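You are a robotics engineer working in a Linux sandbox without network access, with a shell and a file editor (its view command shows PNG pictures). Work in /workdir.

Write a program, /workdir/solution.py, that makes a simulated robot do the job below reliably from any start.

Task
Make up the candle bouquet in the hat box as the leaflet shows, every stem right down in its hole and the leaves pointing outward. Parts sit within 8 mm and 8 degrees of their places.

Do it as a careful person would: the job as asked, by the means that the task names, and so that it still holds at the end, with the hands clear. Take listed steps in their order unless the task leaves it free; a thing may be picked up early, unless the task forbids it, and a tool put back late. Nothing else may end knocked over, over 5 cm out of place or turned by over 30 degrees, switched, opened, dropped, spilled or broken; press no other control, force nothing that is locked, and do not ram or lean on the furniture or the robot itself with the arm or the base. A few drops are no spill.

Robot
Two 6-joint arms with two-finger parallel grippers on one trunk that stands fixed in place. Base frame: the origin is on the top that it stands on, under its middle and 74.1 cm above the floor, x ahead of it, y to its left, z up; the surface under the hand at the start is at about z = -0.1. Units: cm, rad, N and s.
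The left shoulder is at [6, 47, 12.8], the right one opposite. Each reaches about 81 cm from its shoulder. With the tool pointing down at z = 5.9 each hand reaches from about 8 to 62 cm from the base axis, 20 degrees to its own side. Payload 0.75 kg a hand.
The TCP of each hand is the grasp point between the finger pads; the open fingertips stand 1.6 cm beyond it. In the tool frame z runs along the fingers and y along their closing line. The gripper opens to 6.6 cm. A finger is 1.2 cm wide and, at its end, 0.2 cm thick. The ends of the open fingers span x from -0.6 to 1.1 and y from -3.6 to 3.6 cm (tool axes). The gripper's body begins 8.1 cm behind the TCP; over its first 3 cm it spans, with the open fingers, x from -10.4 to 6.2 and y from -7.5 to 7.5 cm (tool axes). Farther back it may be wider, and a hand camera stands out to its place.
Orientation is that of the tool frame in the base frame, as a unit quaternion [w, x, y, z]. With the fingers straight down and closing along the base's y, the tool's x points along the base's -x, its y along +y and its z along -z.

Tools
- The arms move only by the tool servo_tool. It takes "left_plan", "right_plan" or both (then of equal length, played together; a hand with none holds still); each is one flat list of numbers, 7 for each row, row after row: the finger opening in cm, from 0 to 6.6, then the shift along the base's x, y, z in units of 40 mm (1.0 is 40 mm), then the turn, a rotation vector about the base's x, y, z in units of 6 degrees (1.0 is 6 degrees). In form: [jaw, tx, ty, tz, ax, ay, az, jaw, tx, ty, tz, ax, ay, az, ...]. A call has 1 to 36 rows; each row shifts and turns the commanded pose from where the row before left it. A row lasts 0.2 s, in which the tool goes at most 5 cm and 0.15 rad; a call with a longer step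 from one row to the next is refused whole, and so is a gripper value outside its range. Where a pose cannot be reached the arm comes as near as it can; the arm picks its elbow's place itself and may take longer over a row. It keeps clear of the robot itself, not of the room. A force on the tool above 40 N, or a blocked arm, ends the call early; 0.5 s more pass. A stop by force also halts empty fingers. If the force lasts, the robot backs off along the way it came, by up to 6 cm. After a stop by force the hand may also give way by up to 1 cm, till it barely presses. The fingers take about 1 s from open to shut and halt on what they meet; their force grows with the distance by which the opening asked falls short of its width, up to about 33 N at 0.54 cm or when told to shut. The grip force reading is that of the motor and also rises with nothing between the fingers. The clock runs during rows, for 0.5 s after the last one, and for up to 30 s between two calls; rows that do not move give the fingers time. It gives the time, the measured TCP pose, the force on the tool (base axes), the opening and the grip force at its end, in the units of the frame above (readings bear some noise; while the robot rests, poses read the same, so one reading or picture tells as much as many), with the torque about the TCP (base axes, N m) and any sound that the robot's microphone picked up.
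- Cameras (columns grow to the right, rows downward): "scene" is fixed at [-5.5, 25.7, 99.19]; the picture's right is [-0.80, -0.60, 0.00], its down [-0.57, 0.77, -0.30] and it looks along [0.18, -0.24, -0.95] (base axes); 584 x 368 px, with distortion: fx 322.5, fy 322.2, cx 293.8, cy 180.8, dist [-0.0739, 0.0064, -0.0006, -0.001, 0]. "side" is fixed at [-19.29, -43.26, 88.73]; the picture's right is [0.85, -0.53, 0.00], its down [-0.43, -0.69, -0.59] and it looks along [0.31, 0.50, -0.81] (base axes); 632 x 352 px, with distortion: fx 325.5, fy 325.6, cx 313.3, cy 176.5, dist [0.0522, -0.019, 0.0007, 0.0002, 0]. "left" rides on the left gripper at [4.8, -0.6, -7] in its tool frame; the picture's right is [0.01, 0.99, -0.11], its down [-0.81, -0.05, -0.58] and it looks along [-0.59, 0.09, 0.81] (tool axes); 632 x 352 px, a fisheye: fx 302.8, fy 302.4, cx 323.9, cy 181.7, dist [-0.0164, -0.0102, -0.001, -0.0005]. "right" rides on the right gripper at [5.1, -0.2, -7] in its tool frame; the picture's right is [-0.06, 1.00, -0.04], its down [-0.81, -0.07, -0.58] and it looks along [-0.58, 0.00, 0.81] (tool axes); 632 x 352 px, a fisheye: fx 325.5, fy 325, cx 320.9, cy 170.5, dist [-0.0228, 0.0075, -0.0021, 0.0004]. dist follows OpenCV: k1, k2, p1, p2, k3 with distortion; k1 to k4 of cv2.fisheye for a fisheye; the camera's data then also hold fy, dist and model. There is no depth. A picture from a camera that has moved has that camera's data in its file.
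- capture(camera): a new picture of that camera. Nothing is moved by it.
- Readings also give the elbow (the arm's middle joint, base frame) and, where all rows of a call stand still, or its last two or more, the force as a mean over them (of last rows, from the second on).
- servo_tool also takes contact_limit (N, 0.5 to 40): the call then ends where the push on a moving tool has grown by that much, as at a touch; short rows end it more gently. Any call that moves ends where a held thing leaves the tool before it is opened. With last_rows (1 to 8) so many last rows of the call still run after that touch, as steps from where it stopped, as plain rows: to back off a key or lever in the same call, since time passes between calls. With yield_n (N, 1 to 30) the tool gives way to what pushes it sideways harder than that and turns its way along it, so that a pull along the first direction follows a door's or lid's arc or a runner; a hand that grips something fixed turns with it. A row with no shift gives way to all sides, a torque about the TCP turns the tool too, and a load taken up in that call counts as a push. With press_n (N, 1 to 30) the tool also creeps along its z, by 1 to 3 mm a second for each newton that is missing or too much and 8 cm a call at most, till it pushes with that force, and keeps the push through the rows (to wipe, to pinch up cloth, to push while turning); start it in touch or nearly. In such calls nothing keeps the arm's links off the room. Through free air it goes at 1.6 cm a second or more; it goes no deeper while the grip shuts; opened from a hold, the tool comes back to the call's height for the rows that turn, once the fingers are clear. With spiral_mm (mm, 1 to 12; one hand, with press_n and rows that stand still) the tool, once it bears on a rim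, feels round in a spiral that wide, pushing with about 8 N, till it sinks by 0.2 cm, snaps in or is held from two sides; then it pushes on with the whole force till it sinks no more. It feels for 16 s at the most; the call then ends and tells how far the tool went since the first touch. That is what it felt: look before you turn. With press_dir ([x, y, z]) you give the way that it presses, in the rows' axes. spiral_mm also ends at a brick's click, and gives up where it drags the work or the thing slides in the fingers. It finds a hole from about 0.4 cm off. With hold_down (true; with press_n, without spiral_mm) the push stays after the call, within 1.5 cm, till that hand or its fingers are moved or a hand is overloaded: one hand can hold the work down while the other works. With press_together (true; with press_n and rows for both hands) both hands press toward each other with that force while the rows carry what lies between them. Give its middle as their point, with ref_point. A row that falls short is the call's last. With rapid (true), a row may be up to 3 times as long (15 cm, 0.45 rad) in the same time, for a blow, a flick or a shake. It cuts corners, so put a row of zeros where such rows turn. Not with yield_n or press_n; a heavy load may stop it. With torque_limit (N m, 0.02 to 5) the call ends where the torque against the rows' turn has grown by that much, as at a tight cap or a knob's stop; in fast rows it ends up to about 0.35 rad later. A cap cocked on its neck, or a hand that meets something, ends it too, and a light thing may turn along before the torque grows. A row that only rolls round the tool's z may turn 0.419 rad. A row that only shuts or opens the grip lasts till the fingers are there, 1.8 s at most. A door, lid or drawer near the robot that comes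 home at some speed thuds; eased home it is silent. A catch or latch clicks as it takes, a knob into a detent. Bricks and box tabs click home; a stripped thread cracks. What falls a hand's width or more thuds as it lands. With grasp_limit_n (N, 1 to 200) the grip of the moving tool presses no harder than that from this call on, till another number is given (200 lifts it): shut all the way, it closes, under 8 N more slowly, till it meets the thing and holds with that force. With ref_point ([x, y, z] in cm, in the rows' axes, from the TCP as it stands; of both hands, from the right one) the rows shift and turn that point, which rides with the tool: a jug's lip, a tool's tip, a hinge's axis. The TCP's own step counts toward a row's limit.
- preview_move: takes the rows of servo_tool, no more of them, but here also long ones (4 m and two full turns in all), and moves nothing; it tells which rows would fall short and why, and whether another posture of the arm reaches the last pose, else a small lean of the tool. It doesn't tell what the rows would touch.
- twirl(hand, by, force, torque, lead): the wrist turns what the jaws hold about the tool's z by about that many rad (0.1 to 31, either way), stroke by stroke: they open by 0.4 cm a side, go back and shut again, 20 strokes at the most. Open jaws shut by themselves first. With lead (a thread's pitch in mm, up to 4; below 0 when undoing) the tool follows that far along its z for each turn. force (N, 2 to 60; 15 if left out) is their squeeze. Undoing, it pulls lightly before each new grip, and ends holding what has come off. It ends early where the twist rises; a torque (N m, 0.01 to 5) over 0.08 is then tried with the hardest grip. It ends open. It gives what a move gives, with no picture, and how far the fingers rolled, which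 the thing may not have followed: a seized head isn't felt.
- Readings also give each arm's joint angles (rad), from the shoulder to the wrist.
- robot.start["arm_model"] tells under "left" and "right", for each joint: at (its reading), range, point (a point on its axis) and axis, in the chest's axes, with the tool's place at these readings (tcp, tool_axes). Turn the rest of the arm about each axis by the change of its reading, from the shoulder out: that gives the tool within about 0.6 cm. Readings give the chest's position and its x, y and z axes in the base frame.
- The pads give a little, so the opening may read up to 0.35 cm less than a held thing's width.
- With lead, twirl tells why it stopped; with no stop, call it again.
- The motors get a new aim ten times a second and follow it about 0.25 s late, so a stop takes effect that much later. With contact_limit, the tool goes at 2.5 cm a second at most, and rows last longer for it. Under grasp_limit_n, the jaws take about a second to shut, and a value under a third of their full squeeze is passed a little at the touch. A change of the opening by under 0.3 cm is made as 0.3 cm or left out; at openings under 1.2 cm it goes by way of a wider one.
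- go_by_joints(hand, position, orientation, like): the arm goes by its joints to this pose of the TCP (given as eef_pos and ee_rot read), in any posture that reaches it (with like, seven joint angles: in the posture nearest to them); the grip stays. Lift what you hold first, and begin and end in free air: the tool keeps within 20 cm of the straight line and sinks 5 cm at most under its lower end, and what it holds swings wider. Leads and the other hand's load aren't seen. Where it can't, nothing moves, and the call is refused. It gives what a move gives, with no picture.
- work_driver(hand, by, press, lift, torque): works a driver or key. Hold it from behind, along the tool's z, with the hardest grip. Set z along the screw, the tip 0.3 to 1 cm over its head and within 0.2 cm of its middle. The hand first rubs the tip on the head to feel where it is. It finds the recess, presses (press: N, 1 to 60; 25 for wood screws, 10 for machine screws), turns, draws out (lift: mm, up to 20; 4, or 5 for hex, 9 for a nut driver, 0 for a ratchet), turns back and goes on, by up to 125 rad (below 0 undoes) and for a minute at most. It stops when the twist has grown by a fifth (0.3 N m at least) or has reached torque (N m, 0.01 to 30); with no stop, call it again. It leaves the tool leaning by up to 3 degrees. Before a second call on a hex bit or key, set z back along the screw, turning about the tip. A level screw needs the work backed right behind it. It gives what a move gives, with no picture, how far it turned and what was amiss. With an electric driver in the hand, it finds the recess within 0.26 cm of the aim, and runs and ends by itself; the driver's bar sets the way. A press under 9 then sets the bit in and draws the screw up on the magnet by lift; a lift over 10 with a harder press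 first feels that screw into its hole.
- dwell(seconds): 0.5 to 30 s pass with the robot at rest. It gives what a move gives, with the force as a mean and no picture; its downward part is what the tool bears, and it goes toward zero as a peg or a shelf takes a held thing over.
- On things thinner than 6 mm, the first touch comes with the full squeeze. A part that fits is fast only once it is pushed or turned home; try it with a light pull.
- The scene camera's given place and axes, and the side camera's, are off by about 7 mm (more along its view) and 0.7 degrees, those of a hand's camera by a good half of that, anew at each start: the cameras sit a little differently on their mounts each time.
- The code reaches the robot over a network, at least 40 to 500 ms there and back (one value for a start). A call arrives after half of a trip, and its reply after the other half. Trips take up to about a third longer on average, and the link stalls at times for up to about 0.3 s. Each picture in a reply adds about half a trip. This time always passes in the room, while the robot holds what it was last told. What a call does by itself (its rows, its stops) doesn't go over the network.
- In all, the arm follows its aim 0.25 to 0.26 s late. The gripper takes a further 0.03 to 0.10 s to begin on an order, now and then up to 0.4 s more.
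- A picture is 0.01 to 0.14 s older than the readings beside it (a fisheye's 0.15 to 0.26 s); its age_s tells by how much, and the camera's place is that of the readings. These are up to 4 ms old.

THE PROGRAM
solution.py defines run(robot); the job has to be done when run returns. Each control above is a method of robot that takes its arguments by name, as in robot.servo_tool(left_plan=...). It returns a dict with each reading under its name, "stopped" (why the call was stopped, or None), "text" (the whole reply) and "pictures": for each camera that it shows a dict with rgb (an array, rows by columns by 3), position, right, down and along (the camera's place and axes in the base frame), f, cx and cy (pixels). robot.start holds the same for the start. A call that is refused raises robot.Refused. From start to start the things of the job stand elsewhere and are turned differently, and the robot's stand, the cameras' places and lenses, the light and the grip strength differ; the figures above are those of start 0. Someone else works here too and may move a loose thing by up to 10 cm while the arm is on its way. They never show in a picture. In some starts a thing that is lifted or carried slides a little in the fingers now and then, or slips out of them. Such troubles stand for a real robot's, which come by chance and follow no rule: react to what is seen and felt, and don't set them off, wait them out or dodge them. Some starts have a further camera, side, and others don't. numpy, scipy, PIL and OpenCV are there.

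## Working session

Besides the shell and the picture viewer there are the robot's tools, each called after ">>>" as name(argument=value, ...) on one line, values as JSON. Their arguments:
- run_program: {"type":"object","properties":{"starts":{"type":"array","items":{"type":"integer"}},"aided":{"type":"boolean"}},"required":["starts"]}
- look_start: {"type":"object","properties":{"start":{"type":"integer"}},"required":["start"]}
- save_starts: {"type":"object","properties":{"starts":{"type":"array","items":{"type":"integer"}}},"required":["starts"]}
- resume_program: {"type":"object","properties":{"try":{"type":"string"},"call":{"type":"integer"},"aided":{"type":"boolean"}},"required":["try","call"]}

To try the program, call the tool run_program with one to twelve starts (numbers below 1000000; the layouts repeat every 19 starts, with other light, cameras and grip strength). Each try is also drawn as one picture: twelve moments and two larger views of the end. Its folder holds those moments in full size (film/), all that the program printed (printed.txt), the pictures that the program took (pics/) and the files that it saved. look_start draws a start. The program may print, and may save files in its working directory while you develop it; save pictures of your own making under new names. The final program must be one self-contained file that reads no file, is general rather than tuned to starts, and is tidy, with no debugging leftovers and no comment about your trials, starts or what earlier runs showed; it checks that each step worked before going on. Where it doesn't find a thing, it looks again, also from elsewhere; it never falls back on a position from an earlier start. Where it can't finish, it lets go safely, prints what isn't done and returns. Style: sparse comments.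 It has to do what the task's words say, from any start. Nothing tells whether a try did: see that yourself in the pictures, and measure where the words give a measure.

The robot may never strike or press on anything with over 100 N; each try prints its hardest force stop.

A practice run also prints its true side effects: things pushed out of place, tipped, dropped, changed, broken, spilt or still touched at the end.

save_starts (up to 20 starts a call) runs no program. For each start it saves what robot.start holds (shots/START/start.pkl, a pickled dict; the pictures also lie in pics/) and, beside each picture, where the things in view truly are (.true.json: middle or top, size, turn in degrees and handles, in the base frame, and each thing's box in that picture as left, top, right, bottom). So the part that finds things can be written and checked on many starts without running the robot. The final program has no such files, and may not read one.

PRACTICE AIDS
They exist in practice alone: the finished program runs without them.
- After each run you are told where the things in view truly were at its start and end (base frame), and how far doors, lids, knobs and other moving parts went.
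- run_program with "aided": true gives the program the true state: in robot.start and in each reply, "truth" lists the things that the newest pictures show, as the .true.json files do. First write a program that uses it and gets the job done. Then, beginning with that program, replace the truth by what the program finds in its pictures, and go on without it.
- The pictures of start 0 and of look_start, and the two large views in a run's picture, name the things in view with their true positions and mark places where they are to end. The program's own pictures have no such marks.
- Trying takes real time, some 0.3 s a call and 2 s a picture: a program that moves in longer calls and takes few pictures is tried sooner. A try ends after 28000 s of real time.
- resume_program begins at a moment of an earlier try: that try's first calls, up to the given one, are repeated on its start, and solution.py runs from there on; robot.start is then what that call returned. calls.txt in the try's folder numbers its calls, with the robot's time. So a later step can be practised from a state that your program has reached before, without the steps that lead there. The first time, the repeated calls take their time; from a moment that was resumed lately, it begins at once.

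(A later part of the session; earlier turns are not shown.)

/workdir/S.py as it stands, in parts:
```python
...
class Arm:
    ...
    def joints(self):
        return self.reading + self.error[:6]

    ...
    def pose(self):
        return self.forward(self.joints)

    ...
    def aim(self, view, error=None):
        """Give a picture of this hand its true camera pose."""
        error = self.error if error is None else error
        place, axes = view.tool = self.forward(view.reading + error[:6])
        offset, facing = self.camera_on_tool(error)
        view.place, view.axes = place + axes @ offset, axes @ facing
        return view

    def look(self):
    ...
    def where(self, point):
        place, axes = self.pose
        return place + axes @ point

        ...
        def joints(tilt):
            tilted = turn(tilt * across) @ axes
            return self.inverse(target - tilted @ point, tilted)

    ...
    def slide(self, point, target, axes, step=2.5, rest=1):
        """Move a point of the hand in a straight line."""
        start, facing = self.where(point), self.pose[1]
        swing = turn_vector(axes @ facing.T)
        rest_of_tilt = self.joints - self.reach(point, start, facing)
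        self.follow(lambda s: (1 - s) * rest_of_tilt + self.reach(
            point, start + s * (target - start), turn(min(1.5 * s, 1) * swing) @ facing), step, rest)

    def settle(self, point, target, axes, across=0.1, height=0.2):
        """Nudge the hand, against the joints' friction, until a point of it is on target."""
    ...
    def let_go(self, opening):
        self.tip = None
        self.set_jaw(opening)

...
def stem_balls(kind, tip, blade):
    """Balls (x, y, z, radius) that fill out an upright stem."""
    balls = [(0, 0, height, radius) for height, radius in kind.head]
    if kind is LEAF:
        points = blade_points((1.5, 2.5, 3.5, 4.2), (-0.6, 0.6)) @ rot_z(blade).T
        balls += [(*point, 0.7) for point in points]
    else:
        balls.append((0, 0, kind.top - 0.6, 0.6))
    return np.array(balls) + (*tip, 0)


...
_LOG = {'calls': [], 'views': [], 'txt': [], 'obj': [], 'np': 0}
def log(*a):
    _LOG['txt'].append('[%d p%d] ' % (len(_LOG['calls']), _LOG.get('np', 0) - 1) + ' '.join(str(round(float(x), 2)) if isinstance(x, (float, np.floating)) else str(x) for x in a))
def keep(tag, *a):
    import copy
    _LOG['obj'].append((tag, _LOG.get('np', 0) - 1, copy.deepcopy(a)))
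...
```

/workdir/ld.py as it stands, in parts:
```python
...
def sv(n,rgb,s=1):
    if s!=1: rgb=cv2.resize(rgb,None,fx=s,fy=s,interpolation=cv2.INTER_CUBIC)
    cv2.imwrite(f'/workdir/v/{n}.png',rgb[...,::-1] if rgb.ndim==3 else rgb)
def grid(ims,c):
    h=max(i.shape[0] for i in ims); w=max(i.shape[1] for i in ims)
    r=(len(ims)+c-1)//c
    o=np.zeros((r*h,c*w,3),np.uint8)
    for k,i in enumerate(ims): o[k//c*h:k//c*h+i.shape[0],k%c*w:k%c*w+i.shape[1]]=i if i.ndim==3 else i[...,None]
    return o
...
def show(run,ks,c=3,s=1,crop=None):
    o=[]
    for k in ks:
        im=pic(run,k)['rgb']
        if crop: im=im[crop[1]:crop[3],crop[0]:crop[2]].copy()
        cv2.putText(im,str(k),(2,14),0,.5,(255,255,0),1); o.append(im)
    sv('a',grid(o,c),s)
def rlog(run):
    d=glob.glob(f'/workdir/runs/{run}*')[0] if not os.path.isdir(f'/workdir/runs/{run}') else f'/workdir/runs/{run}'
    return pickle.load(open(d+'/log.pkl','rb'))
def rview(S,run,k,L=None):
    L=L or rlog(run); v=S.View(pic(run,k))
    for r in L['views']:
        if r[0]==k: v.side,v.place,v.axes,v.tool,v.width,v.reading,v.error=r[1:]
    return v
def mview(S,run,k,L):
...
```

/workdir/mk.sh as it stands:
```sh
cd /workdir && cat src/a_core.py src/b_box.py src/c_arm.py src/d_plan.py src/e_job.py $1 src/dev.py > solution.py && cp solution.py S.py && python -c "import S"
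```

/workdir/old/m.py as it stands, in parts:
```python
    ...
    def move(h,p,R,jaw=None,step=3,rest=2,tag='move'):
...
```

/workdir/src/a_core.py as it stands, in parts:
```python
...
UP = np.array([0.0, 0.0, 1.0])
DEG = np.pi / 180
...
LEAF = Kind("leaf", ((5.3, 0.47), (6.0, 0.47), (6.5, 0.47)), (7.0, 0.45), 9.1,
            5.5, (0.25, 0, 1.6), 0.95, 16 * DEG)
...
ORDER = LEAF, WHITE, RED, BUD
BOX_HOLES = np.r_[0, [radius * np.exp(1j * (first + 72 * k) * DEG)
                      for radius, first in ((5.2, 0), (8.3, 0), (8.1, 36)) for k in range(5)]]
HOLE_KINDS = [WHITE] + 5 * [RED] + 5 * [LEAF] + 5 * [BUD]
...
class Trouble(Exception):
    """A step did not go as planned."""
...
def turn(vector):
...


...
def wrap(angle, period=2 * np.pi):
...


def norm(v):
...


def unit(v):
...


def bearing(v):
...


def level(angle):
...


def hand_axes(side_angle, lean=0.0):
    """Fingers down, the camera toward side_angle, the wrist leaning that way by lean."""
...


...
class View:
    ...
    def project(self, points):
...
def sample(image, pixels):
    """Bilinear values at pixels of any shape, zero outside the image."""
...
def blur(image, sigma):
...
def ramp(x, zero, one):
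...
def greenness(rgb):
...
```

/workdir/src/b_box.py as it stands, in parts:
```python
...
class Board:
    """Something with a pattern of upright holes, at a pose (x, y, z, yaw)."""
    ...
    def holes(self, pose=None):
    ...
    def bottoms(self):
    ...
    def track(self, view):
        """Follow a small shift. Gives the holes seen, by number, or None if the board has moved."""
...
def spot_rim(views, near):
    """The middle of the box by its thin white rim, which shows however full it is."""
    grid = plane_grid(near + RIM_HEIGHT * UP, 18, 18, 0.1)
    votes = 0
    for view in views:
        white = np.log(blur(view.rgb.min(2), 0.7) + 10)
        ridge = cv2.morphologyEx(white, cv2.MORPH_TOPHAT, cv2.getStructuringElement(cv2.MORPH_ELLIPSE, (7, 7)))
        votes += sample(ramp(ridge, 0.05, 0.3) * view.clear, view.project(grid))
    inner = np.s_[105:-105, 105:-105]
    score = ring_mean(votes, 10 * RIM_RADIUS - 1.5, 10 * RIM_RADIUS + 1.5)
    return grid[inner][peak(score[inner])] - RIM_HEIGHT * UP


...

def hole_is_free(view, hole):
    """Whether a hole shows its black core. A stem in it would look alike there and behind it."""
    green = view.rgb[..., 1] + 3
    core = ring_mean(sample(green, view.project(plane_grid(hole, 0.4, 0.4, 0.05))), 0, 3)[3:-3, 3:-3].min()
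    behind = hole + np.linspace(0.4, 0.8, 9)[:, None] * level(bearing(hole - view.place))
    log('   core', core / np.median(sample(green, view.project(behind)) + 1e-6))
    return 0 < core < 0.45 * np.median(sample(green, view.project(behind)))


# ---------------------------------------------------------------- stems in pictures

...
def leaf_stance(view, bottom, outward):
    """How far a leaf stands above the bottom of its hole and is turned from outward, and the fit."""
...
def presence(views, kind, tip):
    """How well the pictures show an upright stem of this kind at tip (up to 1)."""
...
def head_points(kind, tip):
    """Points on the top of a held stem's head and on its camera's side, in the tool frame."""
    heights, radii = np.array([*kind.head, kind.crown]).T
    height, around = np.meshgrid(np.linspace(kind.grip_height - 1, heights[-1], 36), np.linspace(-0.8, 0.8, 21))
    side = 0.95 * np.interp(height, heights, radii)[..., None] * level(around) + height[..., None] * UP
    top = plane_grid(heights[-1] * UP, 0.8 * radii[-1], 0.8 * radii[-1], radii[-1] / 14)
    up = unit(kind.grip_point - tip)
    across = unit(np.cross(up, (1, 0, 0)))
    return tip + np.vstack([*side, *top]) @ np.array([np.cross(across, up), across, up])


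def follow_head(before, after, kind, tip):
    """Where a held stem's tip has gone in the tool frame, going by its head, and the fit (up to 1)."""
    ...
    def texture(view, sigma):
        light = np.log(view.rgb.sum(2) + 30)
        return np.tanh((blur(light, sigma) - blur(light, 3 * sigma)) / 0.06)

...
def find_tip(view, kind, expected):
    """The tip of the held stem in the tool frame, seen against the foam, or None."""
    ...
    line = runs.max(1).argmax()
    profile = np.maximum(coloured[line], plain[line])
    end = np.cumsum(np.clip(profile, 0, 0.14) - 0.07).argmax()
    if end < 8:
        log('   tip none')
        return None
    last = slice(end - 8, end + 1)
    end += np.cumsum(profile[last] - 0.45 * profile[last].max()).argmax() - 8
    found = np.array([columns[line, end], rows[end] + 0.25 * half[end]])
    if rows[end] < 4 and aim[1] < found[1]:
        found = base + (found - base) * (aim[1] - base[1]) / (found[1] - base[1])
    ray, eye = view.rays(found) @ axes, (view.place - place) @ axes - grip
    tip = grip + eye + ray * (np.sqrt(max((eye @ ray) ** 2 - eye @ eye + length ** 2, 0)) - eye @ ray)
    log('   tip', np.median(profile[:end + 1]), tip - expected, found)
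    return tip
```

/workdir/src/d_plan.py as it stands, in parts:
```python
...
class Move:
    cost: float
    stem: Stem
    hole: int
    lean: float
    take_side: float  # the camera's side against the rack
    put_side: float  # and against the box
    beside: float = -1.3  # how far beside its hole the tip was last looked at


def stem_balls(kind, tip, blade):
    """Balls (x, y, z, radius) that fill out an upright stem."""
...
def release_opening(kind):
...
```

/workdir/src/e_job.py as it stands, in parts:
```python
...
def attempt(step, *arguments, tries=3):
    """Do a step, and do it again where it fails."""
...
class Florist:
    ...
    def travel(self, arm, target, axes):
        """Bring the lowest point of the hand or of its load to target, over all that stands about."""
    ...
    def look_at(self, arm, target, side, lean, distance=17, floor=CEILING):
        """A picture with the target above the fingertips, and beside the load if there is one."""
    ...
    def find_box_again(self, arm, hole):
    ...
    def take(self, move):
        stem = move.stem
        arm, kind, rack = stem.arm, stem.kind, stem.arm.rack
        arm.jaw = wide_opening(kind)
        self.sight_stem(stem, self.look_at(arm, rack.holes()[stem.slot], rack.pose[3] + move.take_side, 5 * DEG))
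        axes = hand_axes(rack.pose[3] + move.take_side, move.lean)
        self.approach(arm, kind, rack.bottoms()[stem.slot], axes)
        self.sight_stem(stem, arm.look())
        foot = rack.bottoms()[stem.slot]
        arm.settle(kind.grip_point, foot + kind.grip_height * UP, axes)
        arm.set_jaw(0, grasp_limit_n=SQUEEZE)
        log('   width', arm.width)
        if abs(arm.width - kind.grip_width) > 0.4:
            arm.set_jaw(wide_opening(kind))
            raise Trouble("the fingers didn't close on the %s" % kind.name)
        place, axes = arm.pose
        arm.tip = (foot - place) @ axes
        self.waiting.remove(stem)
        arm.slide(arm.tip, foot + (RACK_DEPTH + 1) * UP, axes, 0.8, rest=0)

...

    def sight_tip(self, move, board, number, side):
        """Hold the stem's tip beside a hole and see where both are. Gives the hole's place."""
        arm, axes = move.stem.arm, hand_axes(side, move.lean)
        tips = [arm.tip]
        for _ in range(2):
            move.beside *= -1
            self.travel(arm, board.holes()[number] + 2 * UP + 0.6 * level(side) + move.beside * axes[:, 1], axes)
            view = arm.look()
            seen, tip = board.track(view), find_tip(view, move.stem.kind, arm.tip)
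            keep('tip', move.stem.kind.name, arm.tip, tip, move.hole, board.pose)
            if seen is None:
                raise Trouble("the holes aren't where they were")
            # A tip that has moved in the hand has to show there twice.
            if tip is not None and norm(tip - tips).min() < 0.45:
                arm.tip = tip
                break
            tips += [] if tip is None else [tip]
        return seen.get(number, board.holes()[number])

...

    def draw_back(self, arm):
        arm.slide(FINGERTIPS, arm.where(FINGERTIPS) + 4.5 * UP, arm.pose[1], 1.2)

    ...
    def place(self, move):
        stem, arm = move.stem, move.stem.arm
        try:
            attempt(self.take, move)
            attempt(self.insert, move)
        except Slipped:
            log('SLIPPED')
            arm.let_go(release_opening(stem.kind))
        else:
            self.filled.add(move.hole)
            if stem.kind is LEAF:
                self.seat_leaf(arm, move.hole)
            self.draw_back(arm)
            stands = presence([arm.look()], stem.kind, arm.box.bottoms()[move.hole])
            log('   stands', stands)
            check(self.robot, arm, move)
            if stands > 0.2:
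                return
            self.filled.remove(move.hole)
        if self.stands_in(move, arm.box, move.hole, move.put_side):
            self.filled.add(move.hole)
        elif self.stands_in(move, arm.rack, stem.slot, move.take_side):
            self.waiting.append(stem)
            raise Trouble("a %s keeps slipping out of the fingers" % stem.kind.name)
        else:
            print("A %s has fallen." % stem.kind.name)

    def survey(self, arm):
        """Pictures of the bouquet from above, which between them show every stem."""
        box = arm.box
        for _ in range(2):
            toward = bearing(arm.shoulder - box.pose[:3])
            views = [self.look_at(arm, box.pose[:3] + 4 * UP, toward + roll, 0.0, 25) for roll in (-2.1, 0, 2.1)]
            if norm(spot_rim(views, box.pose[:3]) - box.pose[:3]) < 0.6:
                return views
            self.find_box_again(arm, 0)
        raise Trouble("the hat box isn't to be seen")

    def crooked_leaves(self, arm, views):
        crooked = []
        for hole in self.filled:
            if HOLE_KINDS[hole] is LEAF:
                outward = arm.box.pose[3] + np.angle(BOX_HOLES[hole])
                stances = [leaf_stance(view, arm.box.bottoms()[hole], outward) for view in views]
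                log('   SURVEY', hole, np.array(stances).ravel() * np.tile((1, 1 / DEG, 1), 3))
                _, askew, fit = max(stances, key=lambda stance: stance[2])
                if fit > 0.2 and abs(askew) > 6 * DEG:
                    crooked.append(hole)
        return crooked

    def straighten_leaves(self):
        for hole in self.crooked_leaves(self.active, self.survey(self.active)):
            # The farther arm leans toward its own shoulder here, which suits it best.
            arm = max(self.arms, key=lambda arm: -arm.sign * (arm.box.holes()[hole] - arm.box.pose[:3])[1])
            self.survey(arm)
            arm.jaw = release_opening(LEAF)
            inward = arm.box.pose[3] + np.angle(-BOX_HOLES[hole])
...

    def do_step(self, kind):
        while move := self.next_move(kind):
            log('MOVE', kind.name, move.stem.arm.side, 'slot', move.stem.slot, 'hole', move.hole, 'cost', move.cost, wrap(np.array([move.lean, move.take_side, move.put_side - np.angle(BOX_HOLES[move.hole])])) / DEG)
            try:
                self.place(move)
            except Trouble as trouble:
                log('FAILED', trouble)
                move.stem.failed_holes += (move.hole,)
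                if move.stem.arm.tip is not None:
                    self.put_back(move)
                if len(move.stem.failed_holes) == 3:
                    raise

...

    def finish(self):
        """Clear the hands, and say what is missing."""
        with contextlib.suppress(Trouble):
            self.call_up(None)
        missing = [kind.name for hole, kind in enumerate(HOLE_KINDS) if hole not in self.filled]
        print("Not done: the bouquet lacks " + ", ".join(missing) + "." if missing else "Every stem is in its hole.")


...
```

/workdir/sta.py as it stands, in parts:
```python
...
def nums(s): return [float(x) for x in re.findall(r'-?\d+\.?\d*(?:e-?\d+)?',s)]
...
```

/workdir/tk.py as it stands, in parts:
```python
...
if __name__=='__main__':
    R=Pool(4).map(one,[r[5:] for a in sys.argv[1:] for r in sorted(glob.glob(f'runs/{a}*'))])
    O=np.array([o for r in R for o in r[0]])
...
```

```bash
cd /workdir && python - <<'E'
p='src/b_box.py'; s=open(p).read()
s=s.replace('''        light = np.log(view.rgb.sum(2) + 30)
        return np.tanh''','''        if kind is LEAF:
            return ramp(greenness(blur(view.rgb, sigma)), 0.05, 0.6)
        light = np.log(view.rgb.sum(2) + 30)
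        return np.tanh''')
open(p,'w').write(s)
E
sh mk.sh; python tk.py 016 017 | grep -E '^[0-3] | l ' | cut -c1-150; sed -i 's/np.linspace(-0.8, 0.8, 21))/np.linspace(-1, 1, 21))/' src/b_box.py; sh mk.sh;  python tk.py 016 017 | grep -E '^[0-3] |016_start16 l|017' | cut -c1-150
```

```text
0 59 dx [-0.24 -0.12  0.02  0.15  0.2 ] dz [-0.2  -0.12 -0.02  0.12  0.18] fit [0.79 0.83 0.98 1.   1.  ]
1 12 dx [-0.09 -0.07 -0.02  0.02  0.02] dz [-0.01 -0.01  0.01  0.02  0.02] fit [0.88 0.89 0.94 0.95 0.95]
2 56 dx [-0.14 -0.06 -0.    0.12  0.17] dz [-0.07 -0.05  0.    0.02  0.06] fit [0.84 0.86 0.95 0.97 0.98]
3 54 dx [-0.12 -0.06 -0.    0.06  0.1 ] dz [-0.05 -0.03  0.    0.04  0.12] fit [0.76 0.8  0.9  0.96 0.97]
016_start12 l [178 p54]    BLOCKED 2.02 [ 0.2 -0.   0. ] 0.01 -> [ 0.03 -0.01 -0.03] 0.99 dw 0.00
016_start12 l [203 p61]    BLOCKED 0.14 [-0.83  0.25  0.  ] 1.06 -> [ 0.01 -0.    0.05] 1.00 dw 0.00
016_start14 l [82 p34]    BLOCKED 0.13 [ 0.11 -0.2   0.  ] 0.22 -> [-0.02 -0.01  0.01] 0.96 dw 0.00
016_start14 l [86 p35]    BLOCKED 0.14 [-0.44 -0.44  0.  ] 0.78 -> [-0.02 -0.    0.03] 0.96 dw 0.00
016_start14 l [184 p57]    BLOCKED 1.97 [ 0.18 -0.11  0.  ] 0.11 -> [-0.06  0.    0.04] 0.99 dw 0.00
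016_start15 l [104 p40]    BLOCKED 2.08 [ 0.23 -0.09  0.  ] 0.09 -> [-0.1   0.02  0.12] 0.98 dw 0.00
016_start15 l [131 p47]    BLOCKED 2.07 [0.25 0.09 0.  ] 0.11 -> [ 0.04 -0.   -0.03] 0.99 dw 0.00
016_start15 l [160 p54]    BLOCKED 2.11 [ 0.17 -0.12  0.  ] 0.13 -> [ 0.03 -0.02 -0.06] 0.93 dw 0.00
016_start15 l [193 p62]    BLOCKED 2.55 [0.12 0.02 0.  ] 0.08 -> [-0.09 -0.01  0.1 ] 0.96 dw -0.03
016_start16 l [80 p34]    BLOCKED 0.72 [-0.83 -0.17  0.  ] 1.05 -> [-0.2  -0.02 -0.61] 0.94 dw 0.02
016_start16 l [114 p41]    BLOCKED -0.1 [0.86 0.4  0.  ] 0.77 -> [ 0.05 -0.04 -0.12] 0.97 dw 0.00
016_start16 l [144 p48]    BLOCKED 1.43 [0.34 0.02 0.  ] 0.14 -> [ 0.01  0.   -0.02] 1.00 dw 0.00
016_start16 l [177 p56]    BLOCKED 1.91 [0.29 0.1  0.  ] 0.13 -> [ 0.04 -0.02 -0.01] 0.96 dw 0.00
016_start16 l [209 p64]    BLOCKED 1.52 [0.26 0.08 0.  ] 0.1 -> [-0.03 -0.02  0.  ] 0.99 dw 0.00
017_start17 l [143 p47]    BLOCKED 1.53 [0.29 0.12 0.  ] True -> [ 0.1  -0.02 -0.09] 0.99 dw 0.00
017_start18 l [81 p34]    BLOCKED 0.16 [0.25 0.04 0.  ] False -> [-0.  0. -0.] 1.00 dw 0.00
0 59 dx [-0.27 -0.12  0.02  0.14  0.19] dz [-0.2  -0.12 -0.01  0.13  0.24] fit [0.8  0.88 0.98 1.   1.  ]
1 12 dx [-0.07 -0.04  0.01  0.05  0.05] dz [-0.03 -0.02  0.01  0.02  0.02] fit [0.86 0.87 0.91 0.94 0.95]
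2 56 dx [-0.19 -0.07  0.    0.13  0.22] dz [-0.11 -0.04 -0.    0.03  0.07] fit [0.84 0.86 0.94 0.97 0.98]
3 54 dx [-0.1  -0.06  0.    0.07  0.09] dz [-0.05 -0.02  0.    0.03  0.08] fit [0.75 0.79 0.89 0.96 0.97]
016_start16 l [80 p34]    BLOCKED 0.72 [-0.83 -0.17  0.  ] 1.05 -> [-0.12 -0.02 -0.72] 0.96 dw 0.02
016_start16 l [114 p41]    BLOCKED -0.1 [0.86 0.4  0.  ] 0.77 -> [ 0.07 -0.03 -0.13] 0.98 dw 0.00
016_start16 l [144 p48]    BLOCKED 1.43 [0.34 0.02 0.  ] 0.14 -> [ 0.02  0.   -0.  ] 1.00 dw 0.00
016_start16 l [177 p56]    BLOCKED 1.91 [0.29 0.1  0.  ] 0.13 -> [ 0.07 -0.02 -0.03] 0.98 dw 0.00
016_start16 l [209 p64]    BLOCKED 1.52 [0.26 0.08 0.  ] 0.1 -> [-0.03 -0.02 -0.  ] 0.99 dw 0.00
017_start17 l [143 p47]    BLOCKED 1.53 [0.29 0.12 0.  ] True -> [ 0.12 -0.02 -0.1 ] 0.99 dw 0.00
017_start17 b [482 p114]    BLOCKED 0.12 [-0.39  0.07  0.  ] False -> [-0.07  0.03  0.02] 0.88 dw 0.00
017_start17 b [490 p115]    BLOCKED 1.09 [-0.41  0.08  0.  ] False -> [ 0.26  0.04 -1.18] 0.54 dw -0.21
017_start17 b [509 p119]    BLOCKED 1.51 [-0.55 -0.14  0.  ] False -> [ 0.31 -0.   -0.62] 0.58 dw -0.09
017_start18 l [81 p34]    BLOCKED 0.16 [0.25 0.04 0.  ] False -> [0.01 0.   0.  ] 1.00 dw 0.00
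017_start23 r [389 p98]    BLOCKED 0.11 [-0.51 -0.28  0.  ] True -> [ 0.16 -0.02 -0.27] 0.87 dw -0.04
017_start23 r [401 p99]    BLOCKED -0.06 [0.64 0.02 0.  ] True -> [ 0.17 -0.02 -0.28] 0.86 dw -0.04
```

```bash
cd /workdir && python - <<'E'
p='src/b_box.py'; s=open(p).read()
s=s.replace('''    found = np.array([columns[line, end]''','''    keep('sharp', profile[max(end - 8, 0):end].mean() - profile[end + 4:end + 12].sum() / 8, profile[max(end - 8, 0):end].mean() / np.median(profile[:end]))
    found = np.array([columns[line, end]''')
open(p,'w').write(s)
E
sh mk.sh; python - <<'E'
from tk import *
import matplotlib; matplotlib.use('Agg'); import matplotlib.pyplot as plt
R=[]
for run in [r[5:] for r in sorted(glob.glob('runs/01[567]*'))]:
    L=rlog(run); last=None
    for t in [t for t in L['obj'] if t[0]=='tip']:
        if last==t[2][3]: continue
        last=t[2][3]; kind={k.name:k for k in ORDER}[t[2][0]]
        b=rview(S,run,t[1],L); h=rview(S,run,t[1]-1,L)
        T,f=follow_head(h,b,kind,t[2][1])
        F=find_tip(b,kind,T)
        if F is None: print('none',run,t[1]); continue
        R.append((ORDER.index(kind),(F-T)[0],*S._LOG['obj'][-1][2]))
        if abs(R[-1][1])>.3: print(run,t[1],np.array(R[-1]),T-t[2][1],f)
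R=np.array(R); fig,ax=plt.subplots(1,2,figsize=(12,5))
for a,k in zip(ax,(2,3)): a.scatter(R[:,k],R[:,1],c=[('g','k','r','m')[int(i)] for i in R[:,0]],s=10); a.grid()
plt.savefig('v/a.png')
E
```

```text
Traceback (most recent call last):
  File "<stdin>", line 2, in <module>
ModuleNotFoundError: No module named 'matplotlib'
```

View /workdir/v/a.png

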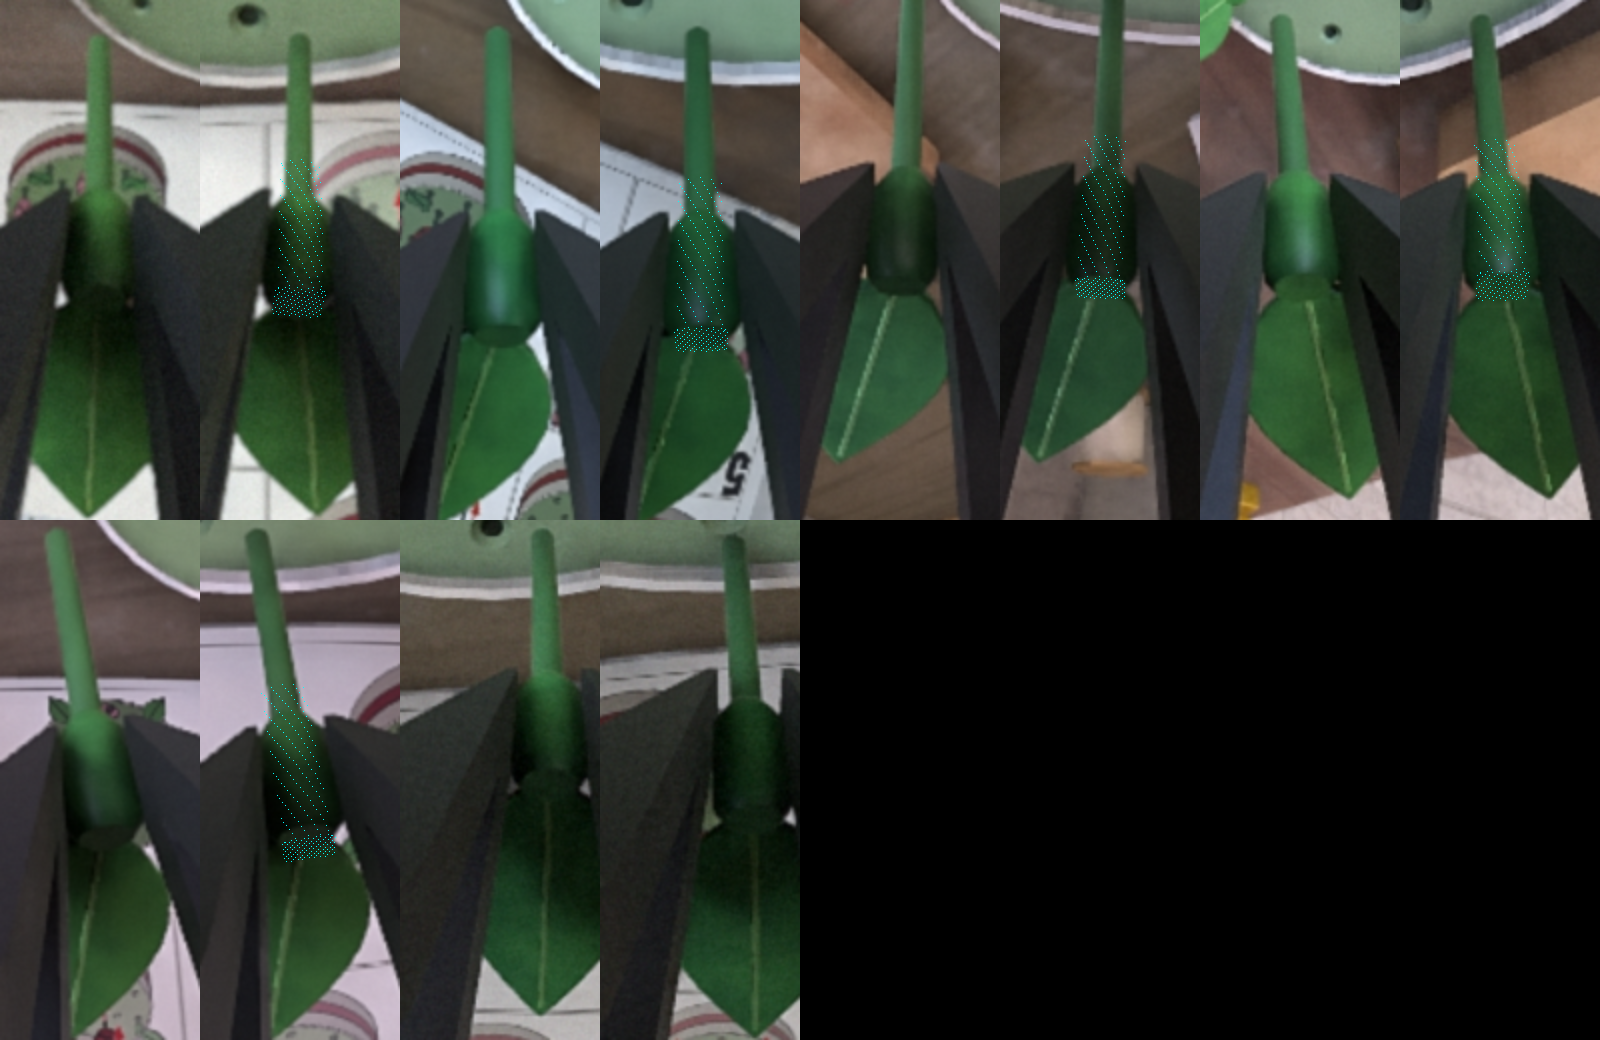

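```bash
cd /workdir && cat > tf.py <<'E'
from tk import *
R=[]
for run in [r[5:] for a in sys.argv[1:] for r in sorted(glob.glob(f'runs/{a}*'))]:
    L=rlog(run); last=None
    for t in [t for t in L['obj'] if t[0]=='tip']:
        if last==t[2][3]: continue
        last=t[2][3]; kind={k.name:k for k in ORDER}[t[2][0]]
        b=rview(S,run,t[1],L); h=rview(S,run,t[1]-1,L)
        T,f=follow_head(h,b,kind,t[2][1])
        F=find_tip(b,kind,T)
        if F is None: print('none',run,t[1]); continue
        R.append((ORDER.index(kind),(F-T)[0],*S._LOG['obj'][-1][2]))
        if abs(R[-1][1])>.3: print(run,t[1],np.array(R[-1]),T-t[2][1],f)
R=np.array(R)
for lo,hi in ((-1,.05),(.05,.1),(.1,.15),(.15,.25),(.25,.4),(.4,9)):
    m=(R[:,2]>lo)&(R[:,2]<=hi)
    if m.any(): print(lo,m.sum(),np.percentile(R[m,1],(0,10,50,90,100)))
E
python tf.py 016 017
```

```text
none 016_start12 104
016_start12 161 [3.   0.33 0.37 0.68] [-0.07  0.03  0.08] 0.7529328
016_start14 94 [2.   0.39 0.4  0.89] [ 0.04 -0.02 -0.62] 0.8015991
016_start14 100 [ 2.   -0.55  0.43  1.1 ] [ 0.03 -0.01 -0.02] 0.886946
017_start17 112 [ 3.   -0.59  0.09  0.49] [-0.13  0.   -0.21] 0.9175722
017_start23 58 [0.   0.31 0.51 0.84] [-0.27  0.02  0.13] 0.87650925
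017_start31 102 [ 2.   -0.83  0.17  0.85] [-0.01  0.01  0.  ] 0.94845814
017_start31 108 [2.   0.37 0.35 0.76] [ 0.   -0.01 -0.02] 0.9413046
017_start46 107 [ 3.   -0.63  0.05  0.37] [0.02 0.   0.  ] 0.97453535
017_start46 148 [ 3.   -0.57  0.35  0.85] [ 0. -0.  0.] 0.95353806
0.05 5 [-0.63 -0.61 -0.26 -0.04  0.  ]
0.1 2 [0.01 0.02 0.09 0.15 0.17]
0.15 23 [-0.83 -0.15 -0.04  0.15  0.22]
0.25 69 [-0.57 -0.14 -0.    0.18  0.37]
0.4 89 [-0.55 -0.14  0.02  0.19  0.39]
```

```bash
cd /workdir && python - <<'E'
from tk import *
ims=[]
for run,ks in (('017_start31',(101,102,103,107,108)),('016_start12',(104,)),('016_start14',(94,100))):
    L=rlog(run)
    for k in ks:
        t=[t for t in L['obj'] if t[0]=='tip' and t[1]>=k][0]; kind={k.name:k for k in ORDER}[t[2][0]]
        v=rview(S,run,k,L); P,A=v.tool; p=v.project(P+A@t[2][1]); c=int(p[0])-40
        im=cv2.resize(v.rgb[:140,c:c+80].astype(np.uint8),None,fx=3,fy=3,interpolation=cv2.INTER_CUBIC)
        f=lambda p:(int((p[0]+.5-c)*3),int((p[1]+.5)*3))
        cv2.circle(im,f(p),3,(255,255,0),1); F=find_tip(v,kind,t[2][1])
        if F is not None: cv2.circle(im,f(v.project(P+A@F)),3,(255,0,255),1)
        ims.append(im)
sv('a',grid(ims,8))
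E
grep -E "p10[278]\] +(in|tip|width)" runs/017_start31/log.txt
```

```text
[386 p102]    tip 0.18 [-0.84  0.08  0.06] [329.04  67.46]
[421 p108]    tip 0.46 [ 0.35  0.11 -0.06] [330.27  42.2 ]
[426 p108]    in 0.6 [-0.03  0.04 -0.76] [-1.1  0.4  2.2]
[427 p108]    in 1.8 [ 0.05  0.02 -1.83] [-0.4 -1.2  1.6]
[428 p108]    in 3.4 [ 0.19 -0.13 -3.4 ] [ 0.9 -2.3  9.3]
```

View /workdir/v/a.png

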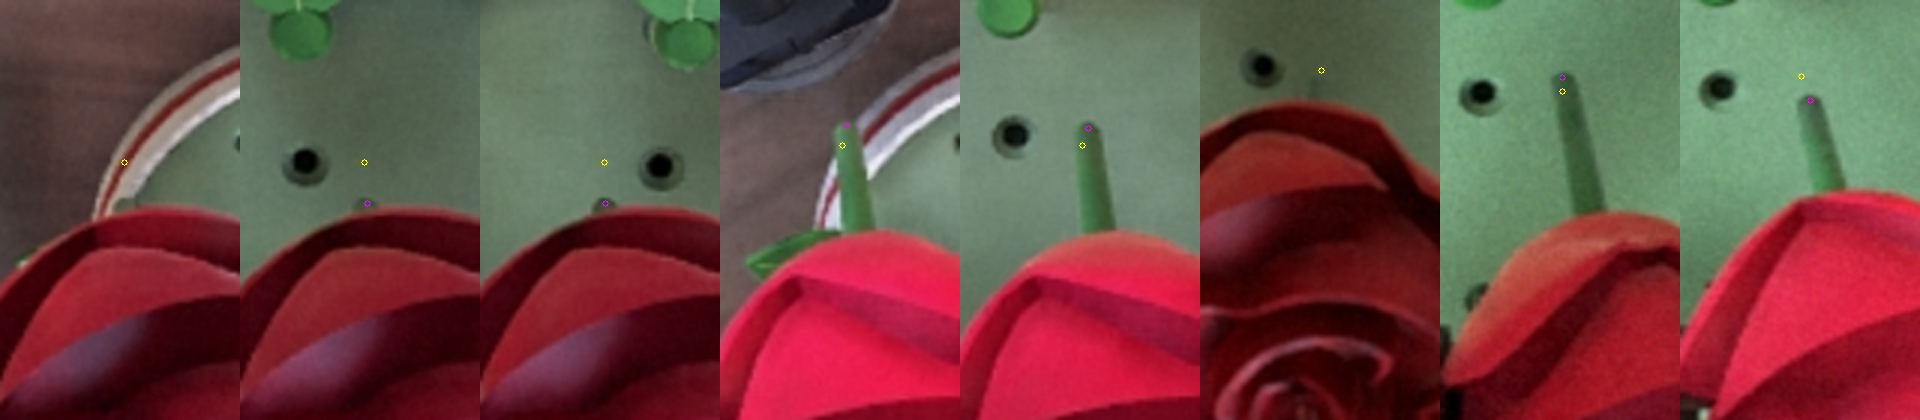

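```bash
cd /workdir && python -c "
from ld import *
show('017_start17',[66,67,68,162,163,164],c=3,s=.85)
"; for r in runs/017*; do grep SURVEY $r/log.txt | head -5 | python -c "
import sys
from sta import nums
import numpy as np
o=[]
for l in sys.stdin:
    a=np.array(nums(l.split('SURVEY')[1])[1:]).reshape(3,3); o.append('%5.1f(%.2f)'%tuple(a[a[:,2].argmax(),1:]))
print(*o)"; done
```

```text
-56.0(0.30)  -1.0(0.81)   2.5(0.78)   2.0(0.75)   0.5(0.82)
 -2.5(0.65)   1.0(0.75)  -2.0(0.75)   5.0(0.70)   1.0(0.73)
 -0.0(0.70)   1.0(0.76)  -2.5(0.78) -55.5(0.31)   2.0(0.78)
  3.0(0.40)   1.0(0.65)   3.0(0.75)   7.0(0.62)   1.0(0.77)
 -7.0(0.62)   2.5(0.71)   5.5(0.79)  46.5(0.31)  -5.5(0.80)
 -1.0(0.59)  -1.0(0.67)  -0.0(0.81)  43.5(0.31)  -0.5(0.79)
 -1.0(0.63)  -2.0(0.76)   0.5(0.76)   1.5(0.73)  -2.0(0.77)
  2.5(0.61)  -3.0(0.59)   1.5(0.61)  -0.5(0.75)  -0.5(0.74)
```

View /workdir/v/a.png

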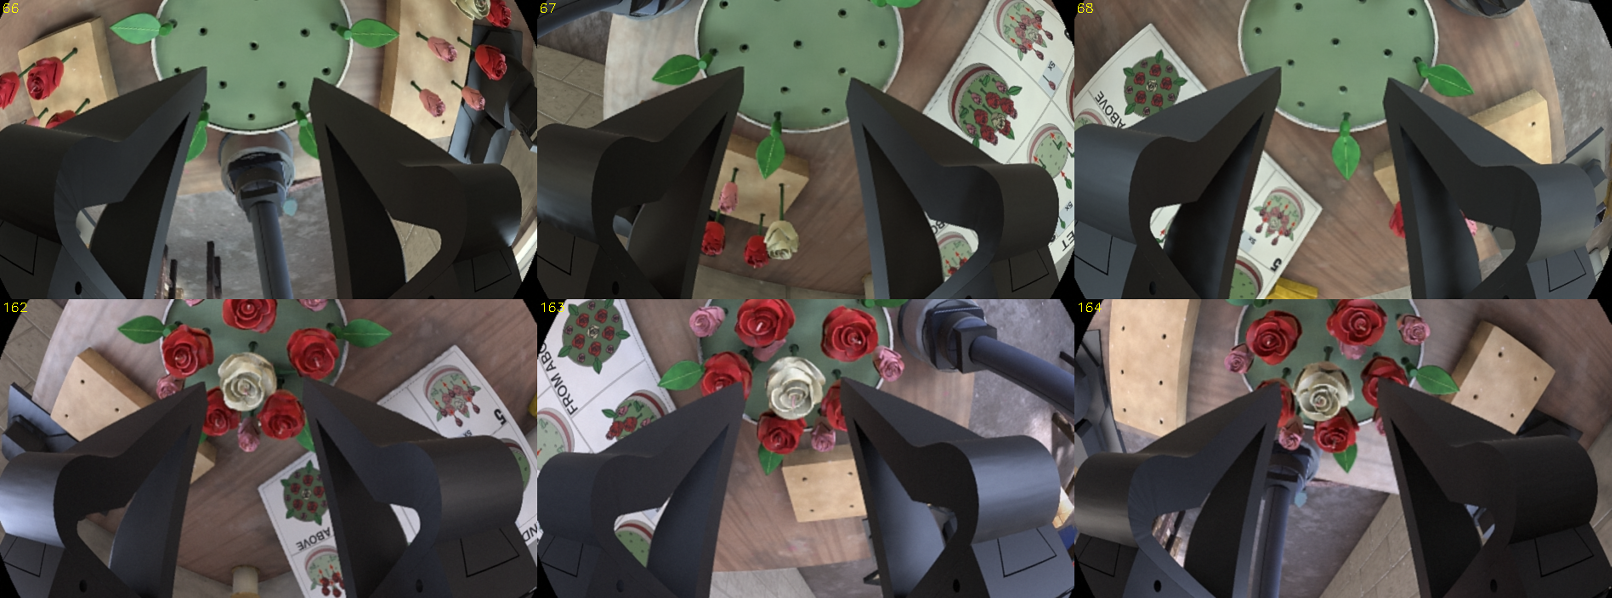

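```bash
cd /workdir && python - <<'E'
p='src/b_box.py'; s=open(p).read()
a=s.index('def hole_is_free'); b=s.index('# ---------------------------------------------------------------- stems in pictures')
s=s[:a]+s[b:]
s=s.replace('''    keep('sharp', profile[max(end - 8, 0):end].mean() - profile[end + 4:end + 12].sum() / 8, profile[max(end - 8, 0):end].mean() / np.median(profile[:end]))
''','''    crisp = profile[max(end - 8, 0):end + 1].mean() - profile[end + 4:end + 12].sum() / 8
''')
s=s.replace("if rows[end] < 4 and aim[1] < found[1]:","if (rows[end] < 4 or crisp < 0.12) and aim[1] < found[1]:")
s=s.replace("log('   tip', np.median(profile[:end + 1]), tip - expected, found)","log('   tip', crisp, tip - expected, found)")
s=s.replace('''        ridge = cv2.morphologyEx(white, cv2.MORPH_TOPHAT, cv2.getStructuringElement(cv2.MORPH_ELLIPSE, (7, 7)))
        votes += sample(ramp(ridge, 0.05, 0.3) * view.clear, view.project(grid))''','''        ridge = cv2.morphologyEx(white, cv2.MORPH_TOPHAT, cv2.getStructuringElement(cv2.MORPH_ELLIPSE, (RK, RK)))
        by_foam = cv2.dilate(ramp(greenness(blur(view.rgb, 1.0)), 0.1, 0.25), np.ones((RD, RD)))
        votes += sample(ramp(ridge, 0.05, 0.3) * by_foam * view.clear, view.project(grid))''')
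open(p,'w').write(s)
E
sh mk.sh; cat > tr.py <<'E'
from tk import *
def one(run):
    L=rlog(run); out=[]; T=[t for t in L['obj'] if t[0]=='tip']
    for x in L['txt']:
        if '] ' in x and x.split(']',1)[1].split()[0]=='rim':
            k=int(x.split('p')[1].split(']')[0]); t=[t for t in T if t[1]>k][0]; v=mview(S,run,k,L); r=[]
            for S.RK,S.RD in ((7,99),(7,7),(11,7),(15,7),(15,9),(15,5)):
                r.append(norm(spot_rim([v],t[2][4][:3])-t[2][4][:3]))
            out.append(r)
    return out
R=np.vstack(Pool(4).map(one,[r[5:] for r in sorted(glob.glob('runs/017*'))]))
print(len(R)); print(np.percentile(R,(50,90,99,100),axis=0)); print((R>.6).sum(0))
E
python tr.py
```

```text
150
[[0.1  0.22 0.22 0.22 0.22 0.34]
 [1.75 0.42 0.41 0.36 0.32 1.36]
 [2.47 1.54 1.5  1.2  0.39 8.54]
 [2.92 9.14 2.19 1.26 0.5  9.49]]
[25  9  7  3  0 28]
```

```bash
cd /workdir && sed -i 's/(RK, RK)/(15, 15)/; s/(RD, RD)/(9, 9)/' src/b_box.py && python - <<'E'
p='src/d_plan.py'; s=open(p).read()
s=s.replace('''    beside: float = -1.3  # how far beside its hole the tip was last looked at
''','''    beside: float = -1.3  # how far beside its hole the tip was last looked at
    view: View = None  # the latest picture of the stem in the fingers
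    lost: bool = False  # whether it may have slid there unseen
''')
open(p,'w').write(s)
p='src/e_job.py'; s=open(p).read()
s=s.replace('''        place, axes = arm.pose
        arm.tip = (foot - place) @ axes
''','''        move.view = arm.look()
        place, axes = arm.pose
        arm.tip = (foot - place) @ axes
''')
a=s.index('    def sight_tip'); b=s.index('    def draw_back')
s=s[:a]+'''    def watch(self, move):
        """Take a new picture of the held stem, and follow any slide in the fingers."""
        arm = move.stem.arm
        before, move.view = move.view, arm.look()
        tip, fit = follow_head(before, move.view, move.stem.kind, arm.tip)
        move.lost |= fit < 0.5
        if fit > 0.35:
            arm.tip = tip

    def sight_tip(self, move, board, number, side):
        """Hold the stem's tip beside a hole and see where both are. Gives the hole's place."""
        arm, axes = move.stem.arm, hand_axes(side, move.lean)
        tips = []
        for _ in range(2):
            move.beside *= -1
            self.travel(arm, board.holes()[number] + 2 * UP + 0.6 * level(side) + move.beside * axes[:, 1], axes)
            self.watch(move)
            seen, tip = board.track(move.view), find_tip(move.view, move.stem.kind, arm.tip)
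            keep('tip', move.stem.kind.name, arm.tip, tip, move.hole, board.pose)
            if seen is None:
                raise Trouble("the holes aren't where they were")
            # A tip that isn't where the head points has to show there twice.
            if tip is not None and norm(tip - [arm.tip, *tips]).min() < 0.45:
                arm.tip = tip
                break
            tips += [] if tip is None else [tip]
        return seen.get(number, board.holes()[number])

    def put_into(self, move, board, number, side):
        """Lower the held stem into a hole, and let go once it is surely in."""
        arm, kind = move.stem.arm, move.stem.kind
        side = board.pose[3] + side
        hole = self.sight_tip(move, board, number, side)
        axes = hand_axes(side, move.lean)
        axes = turn(np.cross(axes @ unit(arm.tip - kind.grip_point), -UP)) @ axes
        stretched = ramp(arm.joints[2], 0.95, 0.7)
        above = hole + (1.0 + 0.7 * stretched) * UP
        arm.slide(arm.tip, above + 0.1 * UP, axes, 0.6, rest=0)
        arm.settle(arm.tip, above, axes, 0.08, 0.3 + 0.3 * stretched)
        self.press_in(arm, axes, hole, board.depth)
        self.watch(move)
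        tip = arm.where(arm.tip)
        log('   depth', hole[2] - tip[2], move.lost)
        if hole[2] - tip[2] < (2.5 if move.lost else 1.5):
            arm.slide(arm.tip, np.r_[tip[:2], hole[2] + 1.6], axes, 0.8, rest=0)
            raise Trouble("a %s doesn't go into its hole" % kind.name)
        arm.let_go(release_opening(kind))

    def press_in(self, arm, axes, hole, full_depth):
        """Lower the tip until it is down or is held up."""
        for depth in (0.6, 1.2, 2.0, full_depth):
            for _ in range(2):
                arm.slide(arm.tip, hole - depth * UP, axes, 0.5, rest=0)
                reached = hole[2] - arm.where(arm.tip)[2]
                log('   in', depth, arm.where(arm.tip) - hole, arm.force)
                if reached > depth - 0.35 or arm.force[2] > 6:
                    break
            if reached < depth - 0.45 or arm.force[2] > 8:
                return

'''+s[b:]
s=s.replace("attempt(self.insert, move)","attempt(self.insert, move, tries=4)")
a=s.index('    def survey'); b=s.index('    def do_step')
s=s[:a]+'''    def survey(self, arm):
        """A picture of the bouquet from beyond each leaf, by the leaf's hole."""
        box = arm.box
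        leaves = [hole for hole, kind in enumerate(HOLE_KINDS) if kind is LEAF]
        for _ in range(2):
            sides = box.pose[3] + np.angle(BOX_HOLES)
            leaves.sort(key=lambda hole: wrap(sides[hole] - bearing(arm.shoulder - box.pose[:3])))
            views = {hole: self.look_at(arm, box.holes()[hole] + 3 * UP, sides[hole], 0.0) for hole in leaves}
            middle = spot_rim(views.values(), box.pose[:3])
            log('   rim', middle - box.pose[:3])
            if norm(middle - box.pose[:3]) < 0.6:
                box.pose[:3] = middle
                return views
            self.find_box_again(arm, 0)
        raise Trouble("the hat box isn't to be seen")

    def check_bouquet(self):
        box = self.active.box
        views = self.survey(self.active)
        log('   FINAL', np.array([max(presence([view], HOLE_KINDS[hole], box.bottoms()[hole]) for view in views.values()) for hole in range(16)]))
        self.filled = {hole for hole in self.filled for view in views.values()
                       if presence([view], HOLE_KINDS[hole], box.bottoms()[hole]) > 0.2}
        for hole in self.filled & views.keys():
            _, askew, fit = leaf_stance(views[hole], box.bottoms()[hole], box.pose[3] + np.angle(BOX_HOLES[hole]))
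            log('   SURVEY', hole, _, askew / DEG, fit)
            if fit > 0.5 and abs(askew) > 10 * DEG:
                print("Not done: a leaf doesn't point outward.")

'''+s[b:]
a=s.index('            if kind is LEAF:\n                attempt(self.straighten'); b=s.index('    def finish')
s=s[:a]+'''        attempt(self.check_bouquet)

'''+s[b:]
open(p,'w').write(s)
E
sh mk.sh; cat src/chaos.py; grep -h "blade" runs/017_*/log.txt | awk '{printf "%s(%s) ", $4,$6} END{print ""}'
```

```text
_rng = np.random.default_rng(1)
_pi, _ins, _st = Florist.press_in, Florist.insert, Florist.sight_tip
def _press(self, arm, axes, hole, full):
    if _rng.random() < 0.5:
        for d in (0.6, _rng.uniform(1.5, 2.6)):
            arm.slide(arm.tip, hole - d * UP, axes, 0.5, rest=0)
            r = hole[2] - arm.where(arm.tip)[2]
            log('   in', d, arm.where(arm.tip) - hole, arm.force)
            if r < d - 0.45: return r
        log('CHAOS early', r)
        return r
    return _pi(self, arm, axes, hole, full)
def insert(self, move):
    if not hasattr(move, 'dice'):
        move.dice = _rng.random()
        if move.dice > 0.9 or len(self.filled) in (13, 15):
            d = np.r_[_rng.uniform(2, 9) * level(_rng.uniform(0, 7)), _rng.normal() * 0.2]; log('CHAOS box', d, move.stem.arm.box.pose)
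            for a in self.arms: a.box.pose += d
    _ins(self, move)
def sight_tip(self, move, *a):
    h = _st(self, move, *a)
    if _rng.random() < 0.35 and not hasattr(move, 'm'):
        move.m = 1; d = np.array([_rng.choice((-1, 1)) * _rng.uniform(0.3, 0.9), _rng.uniform(-0.3, 0.3), 0]); log('CHAOS tip', d)
        move.stem.arm.tip = move.stem.arm.tip + d
    return h
Florist.press_in, Florist.insert, Florist.sight_tip = _press, insert, sight_tip
_init = Florist.__init__
def _init2(self, robot):
    global _rng
    _rng = np.random.default_rng(int(1000 * abs(robot.start['left_eef_pos'][0]))); _init(self, robot)
Florist.__init__ = _init2
-0.5(0.0) 6.0(0.0) 1.0(0.0) -6.5(0.0) -0.0(0.0) 11.5(0.0) -10.5(0.0) 0.5(0.0) 4.5(0.0) -0.0(0.0) -0.0(0.0) -0.5(0.0) 1.5(0.0) 0.5(0.0) -2.5(0.0) 7.5(0.0) -1.0(0.0) -1.5(0.0) 3.5(0.0) 0.5(0.0) -1.5(0.0) -1.0(0.0) 2.0(0.0) -1.5(0) 0.5(0.0) 5.0(0.1) -0.0(0.1) -1.0(0.0) -1.0(0.0) 2.5(0) 1.0(0.1) -3.0(0.1) 1.0(0.0) 13.5(0.0) -2.5(0.0) 5.5(0.0) -0.5(0.0) -9.0(0.1) -0.0(0.0) -5.5(0.0) -2.5(0.0) -4.0(0.0) 1.0(0.1) 0.5(0) -1.5(0.1) -0.0(0.0) -9.5(0.0) -3.5(0.1) 4.0(0.1) -1.5(0.1) -8.0(0) 6.0(0) -4.0(0) -2.0(0) -0.5(0.0) -1.5(0) -1.0(0.1) 6.0(0) -1.0(0.0) -1.5(0.0) -5.5(0.0) 1.5(0.0) -0.0(0.0) -8.5(0.0) 1.0(0.0) 7.0(0.0) -3.0(0.1) 1.5(0.1) -7.0(0) -2.5(0) -12.0(0.0) 3.5(0.0) -2.0(0.0) -0.0(0) 
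```

```bash
cd /workdir && python - <<'E'
from tk import *
for run in [r[5:] for r in sorted(glob.glob('runs/017*'))]:
    L=rlog(run); T=[t for t in L['obj'] if t[0]=='tip']; last=None; o=[]
    for x in L['txt']:
        w=x.split(']',1)[1].split()
        if w[0]=='blade': last=float(w[1])
        if w[0]=='stands' and last is not None:
            k=int(x.split('p')[1].split(']')[0]); t=[t for t in T if t[1]<k][-1]; v=mview(S,run,k,L); b=Board(BOX_HOLES,3.4,foam_holes,t[2][4]); h=t[2][3]
            r,a,f=leaf_stance(v,b.bottoms()[h],b.pose[3]+np.angle(BOX_HOLES[h])); y=b.pose[3]
            b.track(v); b.track(v); r2,a2,f2=leaf_stance(v,b.bottoms()[h],b.pose[3]+np.angle(BOX_HOLES[h]))
            o.append('%.1f/%.1f/%.1f[%.1f]'%(last,a/DEG,a2/DEG,(b.pose[3]-y)/DEG)); last=None
    print(run,*o)
E
```

```text
017_start17 -0.5/-0.5/-0.5[0.0] 1.0/1.0/1.0[0.0] -0.0/-0.0/-0.0[0.0] 0.5/0.5/0.5[0.0] -0.0/0.5/0.5[0.0] -0.0/-26.5/-26.0[-0.0]
017_start18 -0.5/-0.5/-0.0[-0.1] 1.5/1.0/1.5[-0.2] 0.5/-0.0/0.5[0.0] -2.5/-3.0/-3.5[0.3] -1.0/-0.5/-1.0[0.2]
017_start20 -1.5/-1.0/-1.0[0.0] 0.5/0.5/0.5[0.0] -1.5/-1.5/-1.5[0.0] -1.0/-0.0/-0.0[0.0] 2.0/3.0/3.0[0.0] -1.5/-30.0/-30.5[0.1]
017_start23 0.5/1.0/2.0[-0.1] -0.0/-0.0/-0.5[0.0] -1.0/-1.0/-1.5[0.2] -1.0/-1.0/-1.5[0.2] 2.5/2.5/-0.0[0.7] 1.0/-28.5/-28.0[0.2]
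017_start31 1.0/1.5/1.5[0.0] -2.5/-2.5/-2.5[0.0] -0.5/-0.0/-0.0[0.0] -0.0/0.5/0.5[0.0] -2.5/-2.5/-0.5[0.0] 0.5/-15.5/-16.0[0.2]
017_start32 -1.5/-1.5/-2.0[0.0] -0.0/-0.0/-1.0[0.0] -1.5/-2.0/-2.0[0.0] -2.0/-2.0/-2.0[0.0] -0.5/-1.0/-1.0[0.0] -1.5/-26.0/-27.0[-0.0]
017_start38 -1.0/-0.5/-0.0[0.0] -1.0/-0.5/-1.5[0.0] -1.5/-1.5/1.5[-0.4] 1.5/1.0/1.0[0.1] -0.0/-0.5/-0.5[0.0]
017_start46 1.0/1.5/1.5[-0.1] 1.5/1.5/1.5[0.0] -2.5/-1.5/-2.0[-0.1] -2.0/-2.5/-2.5[0.0] -0.0/-0.5/-0.5[0.0]
```

```bash
cd /workdir && sed -i 's/if _rng.random() < 0.5:/if _rng.random() < 0.2:/; s/_rng.random() < 0.35 and/_rng.random() < 0.5 and/' src/chaos.py && sh mk.sh src/chaos.py
```

```text
(no output)
```

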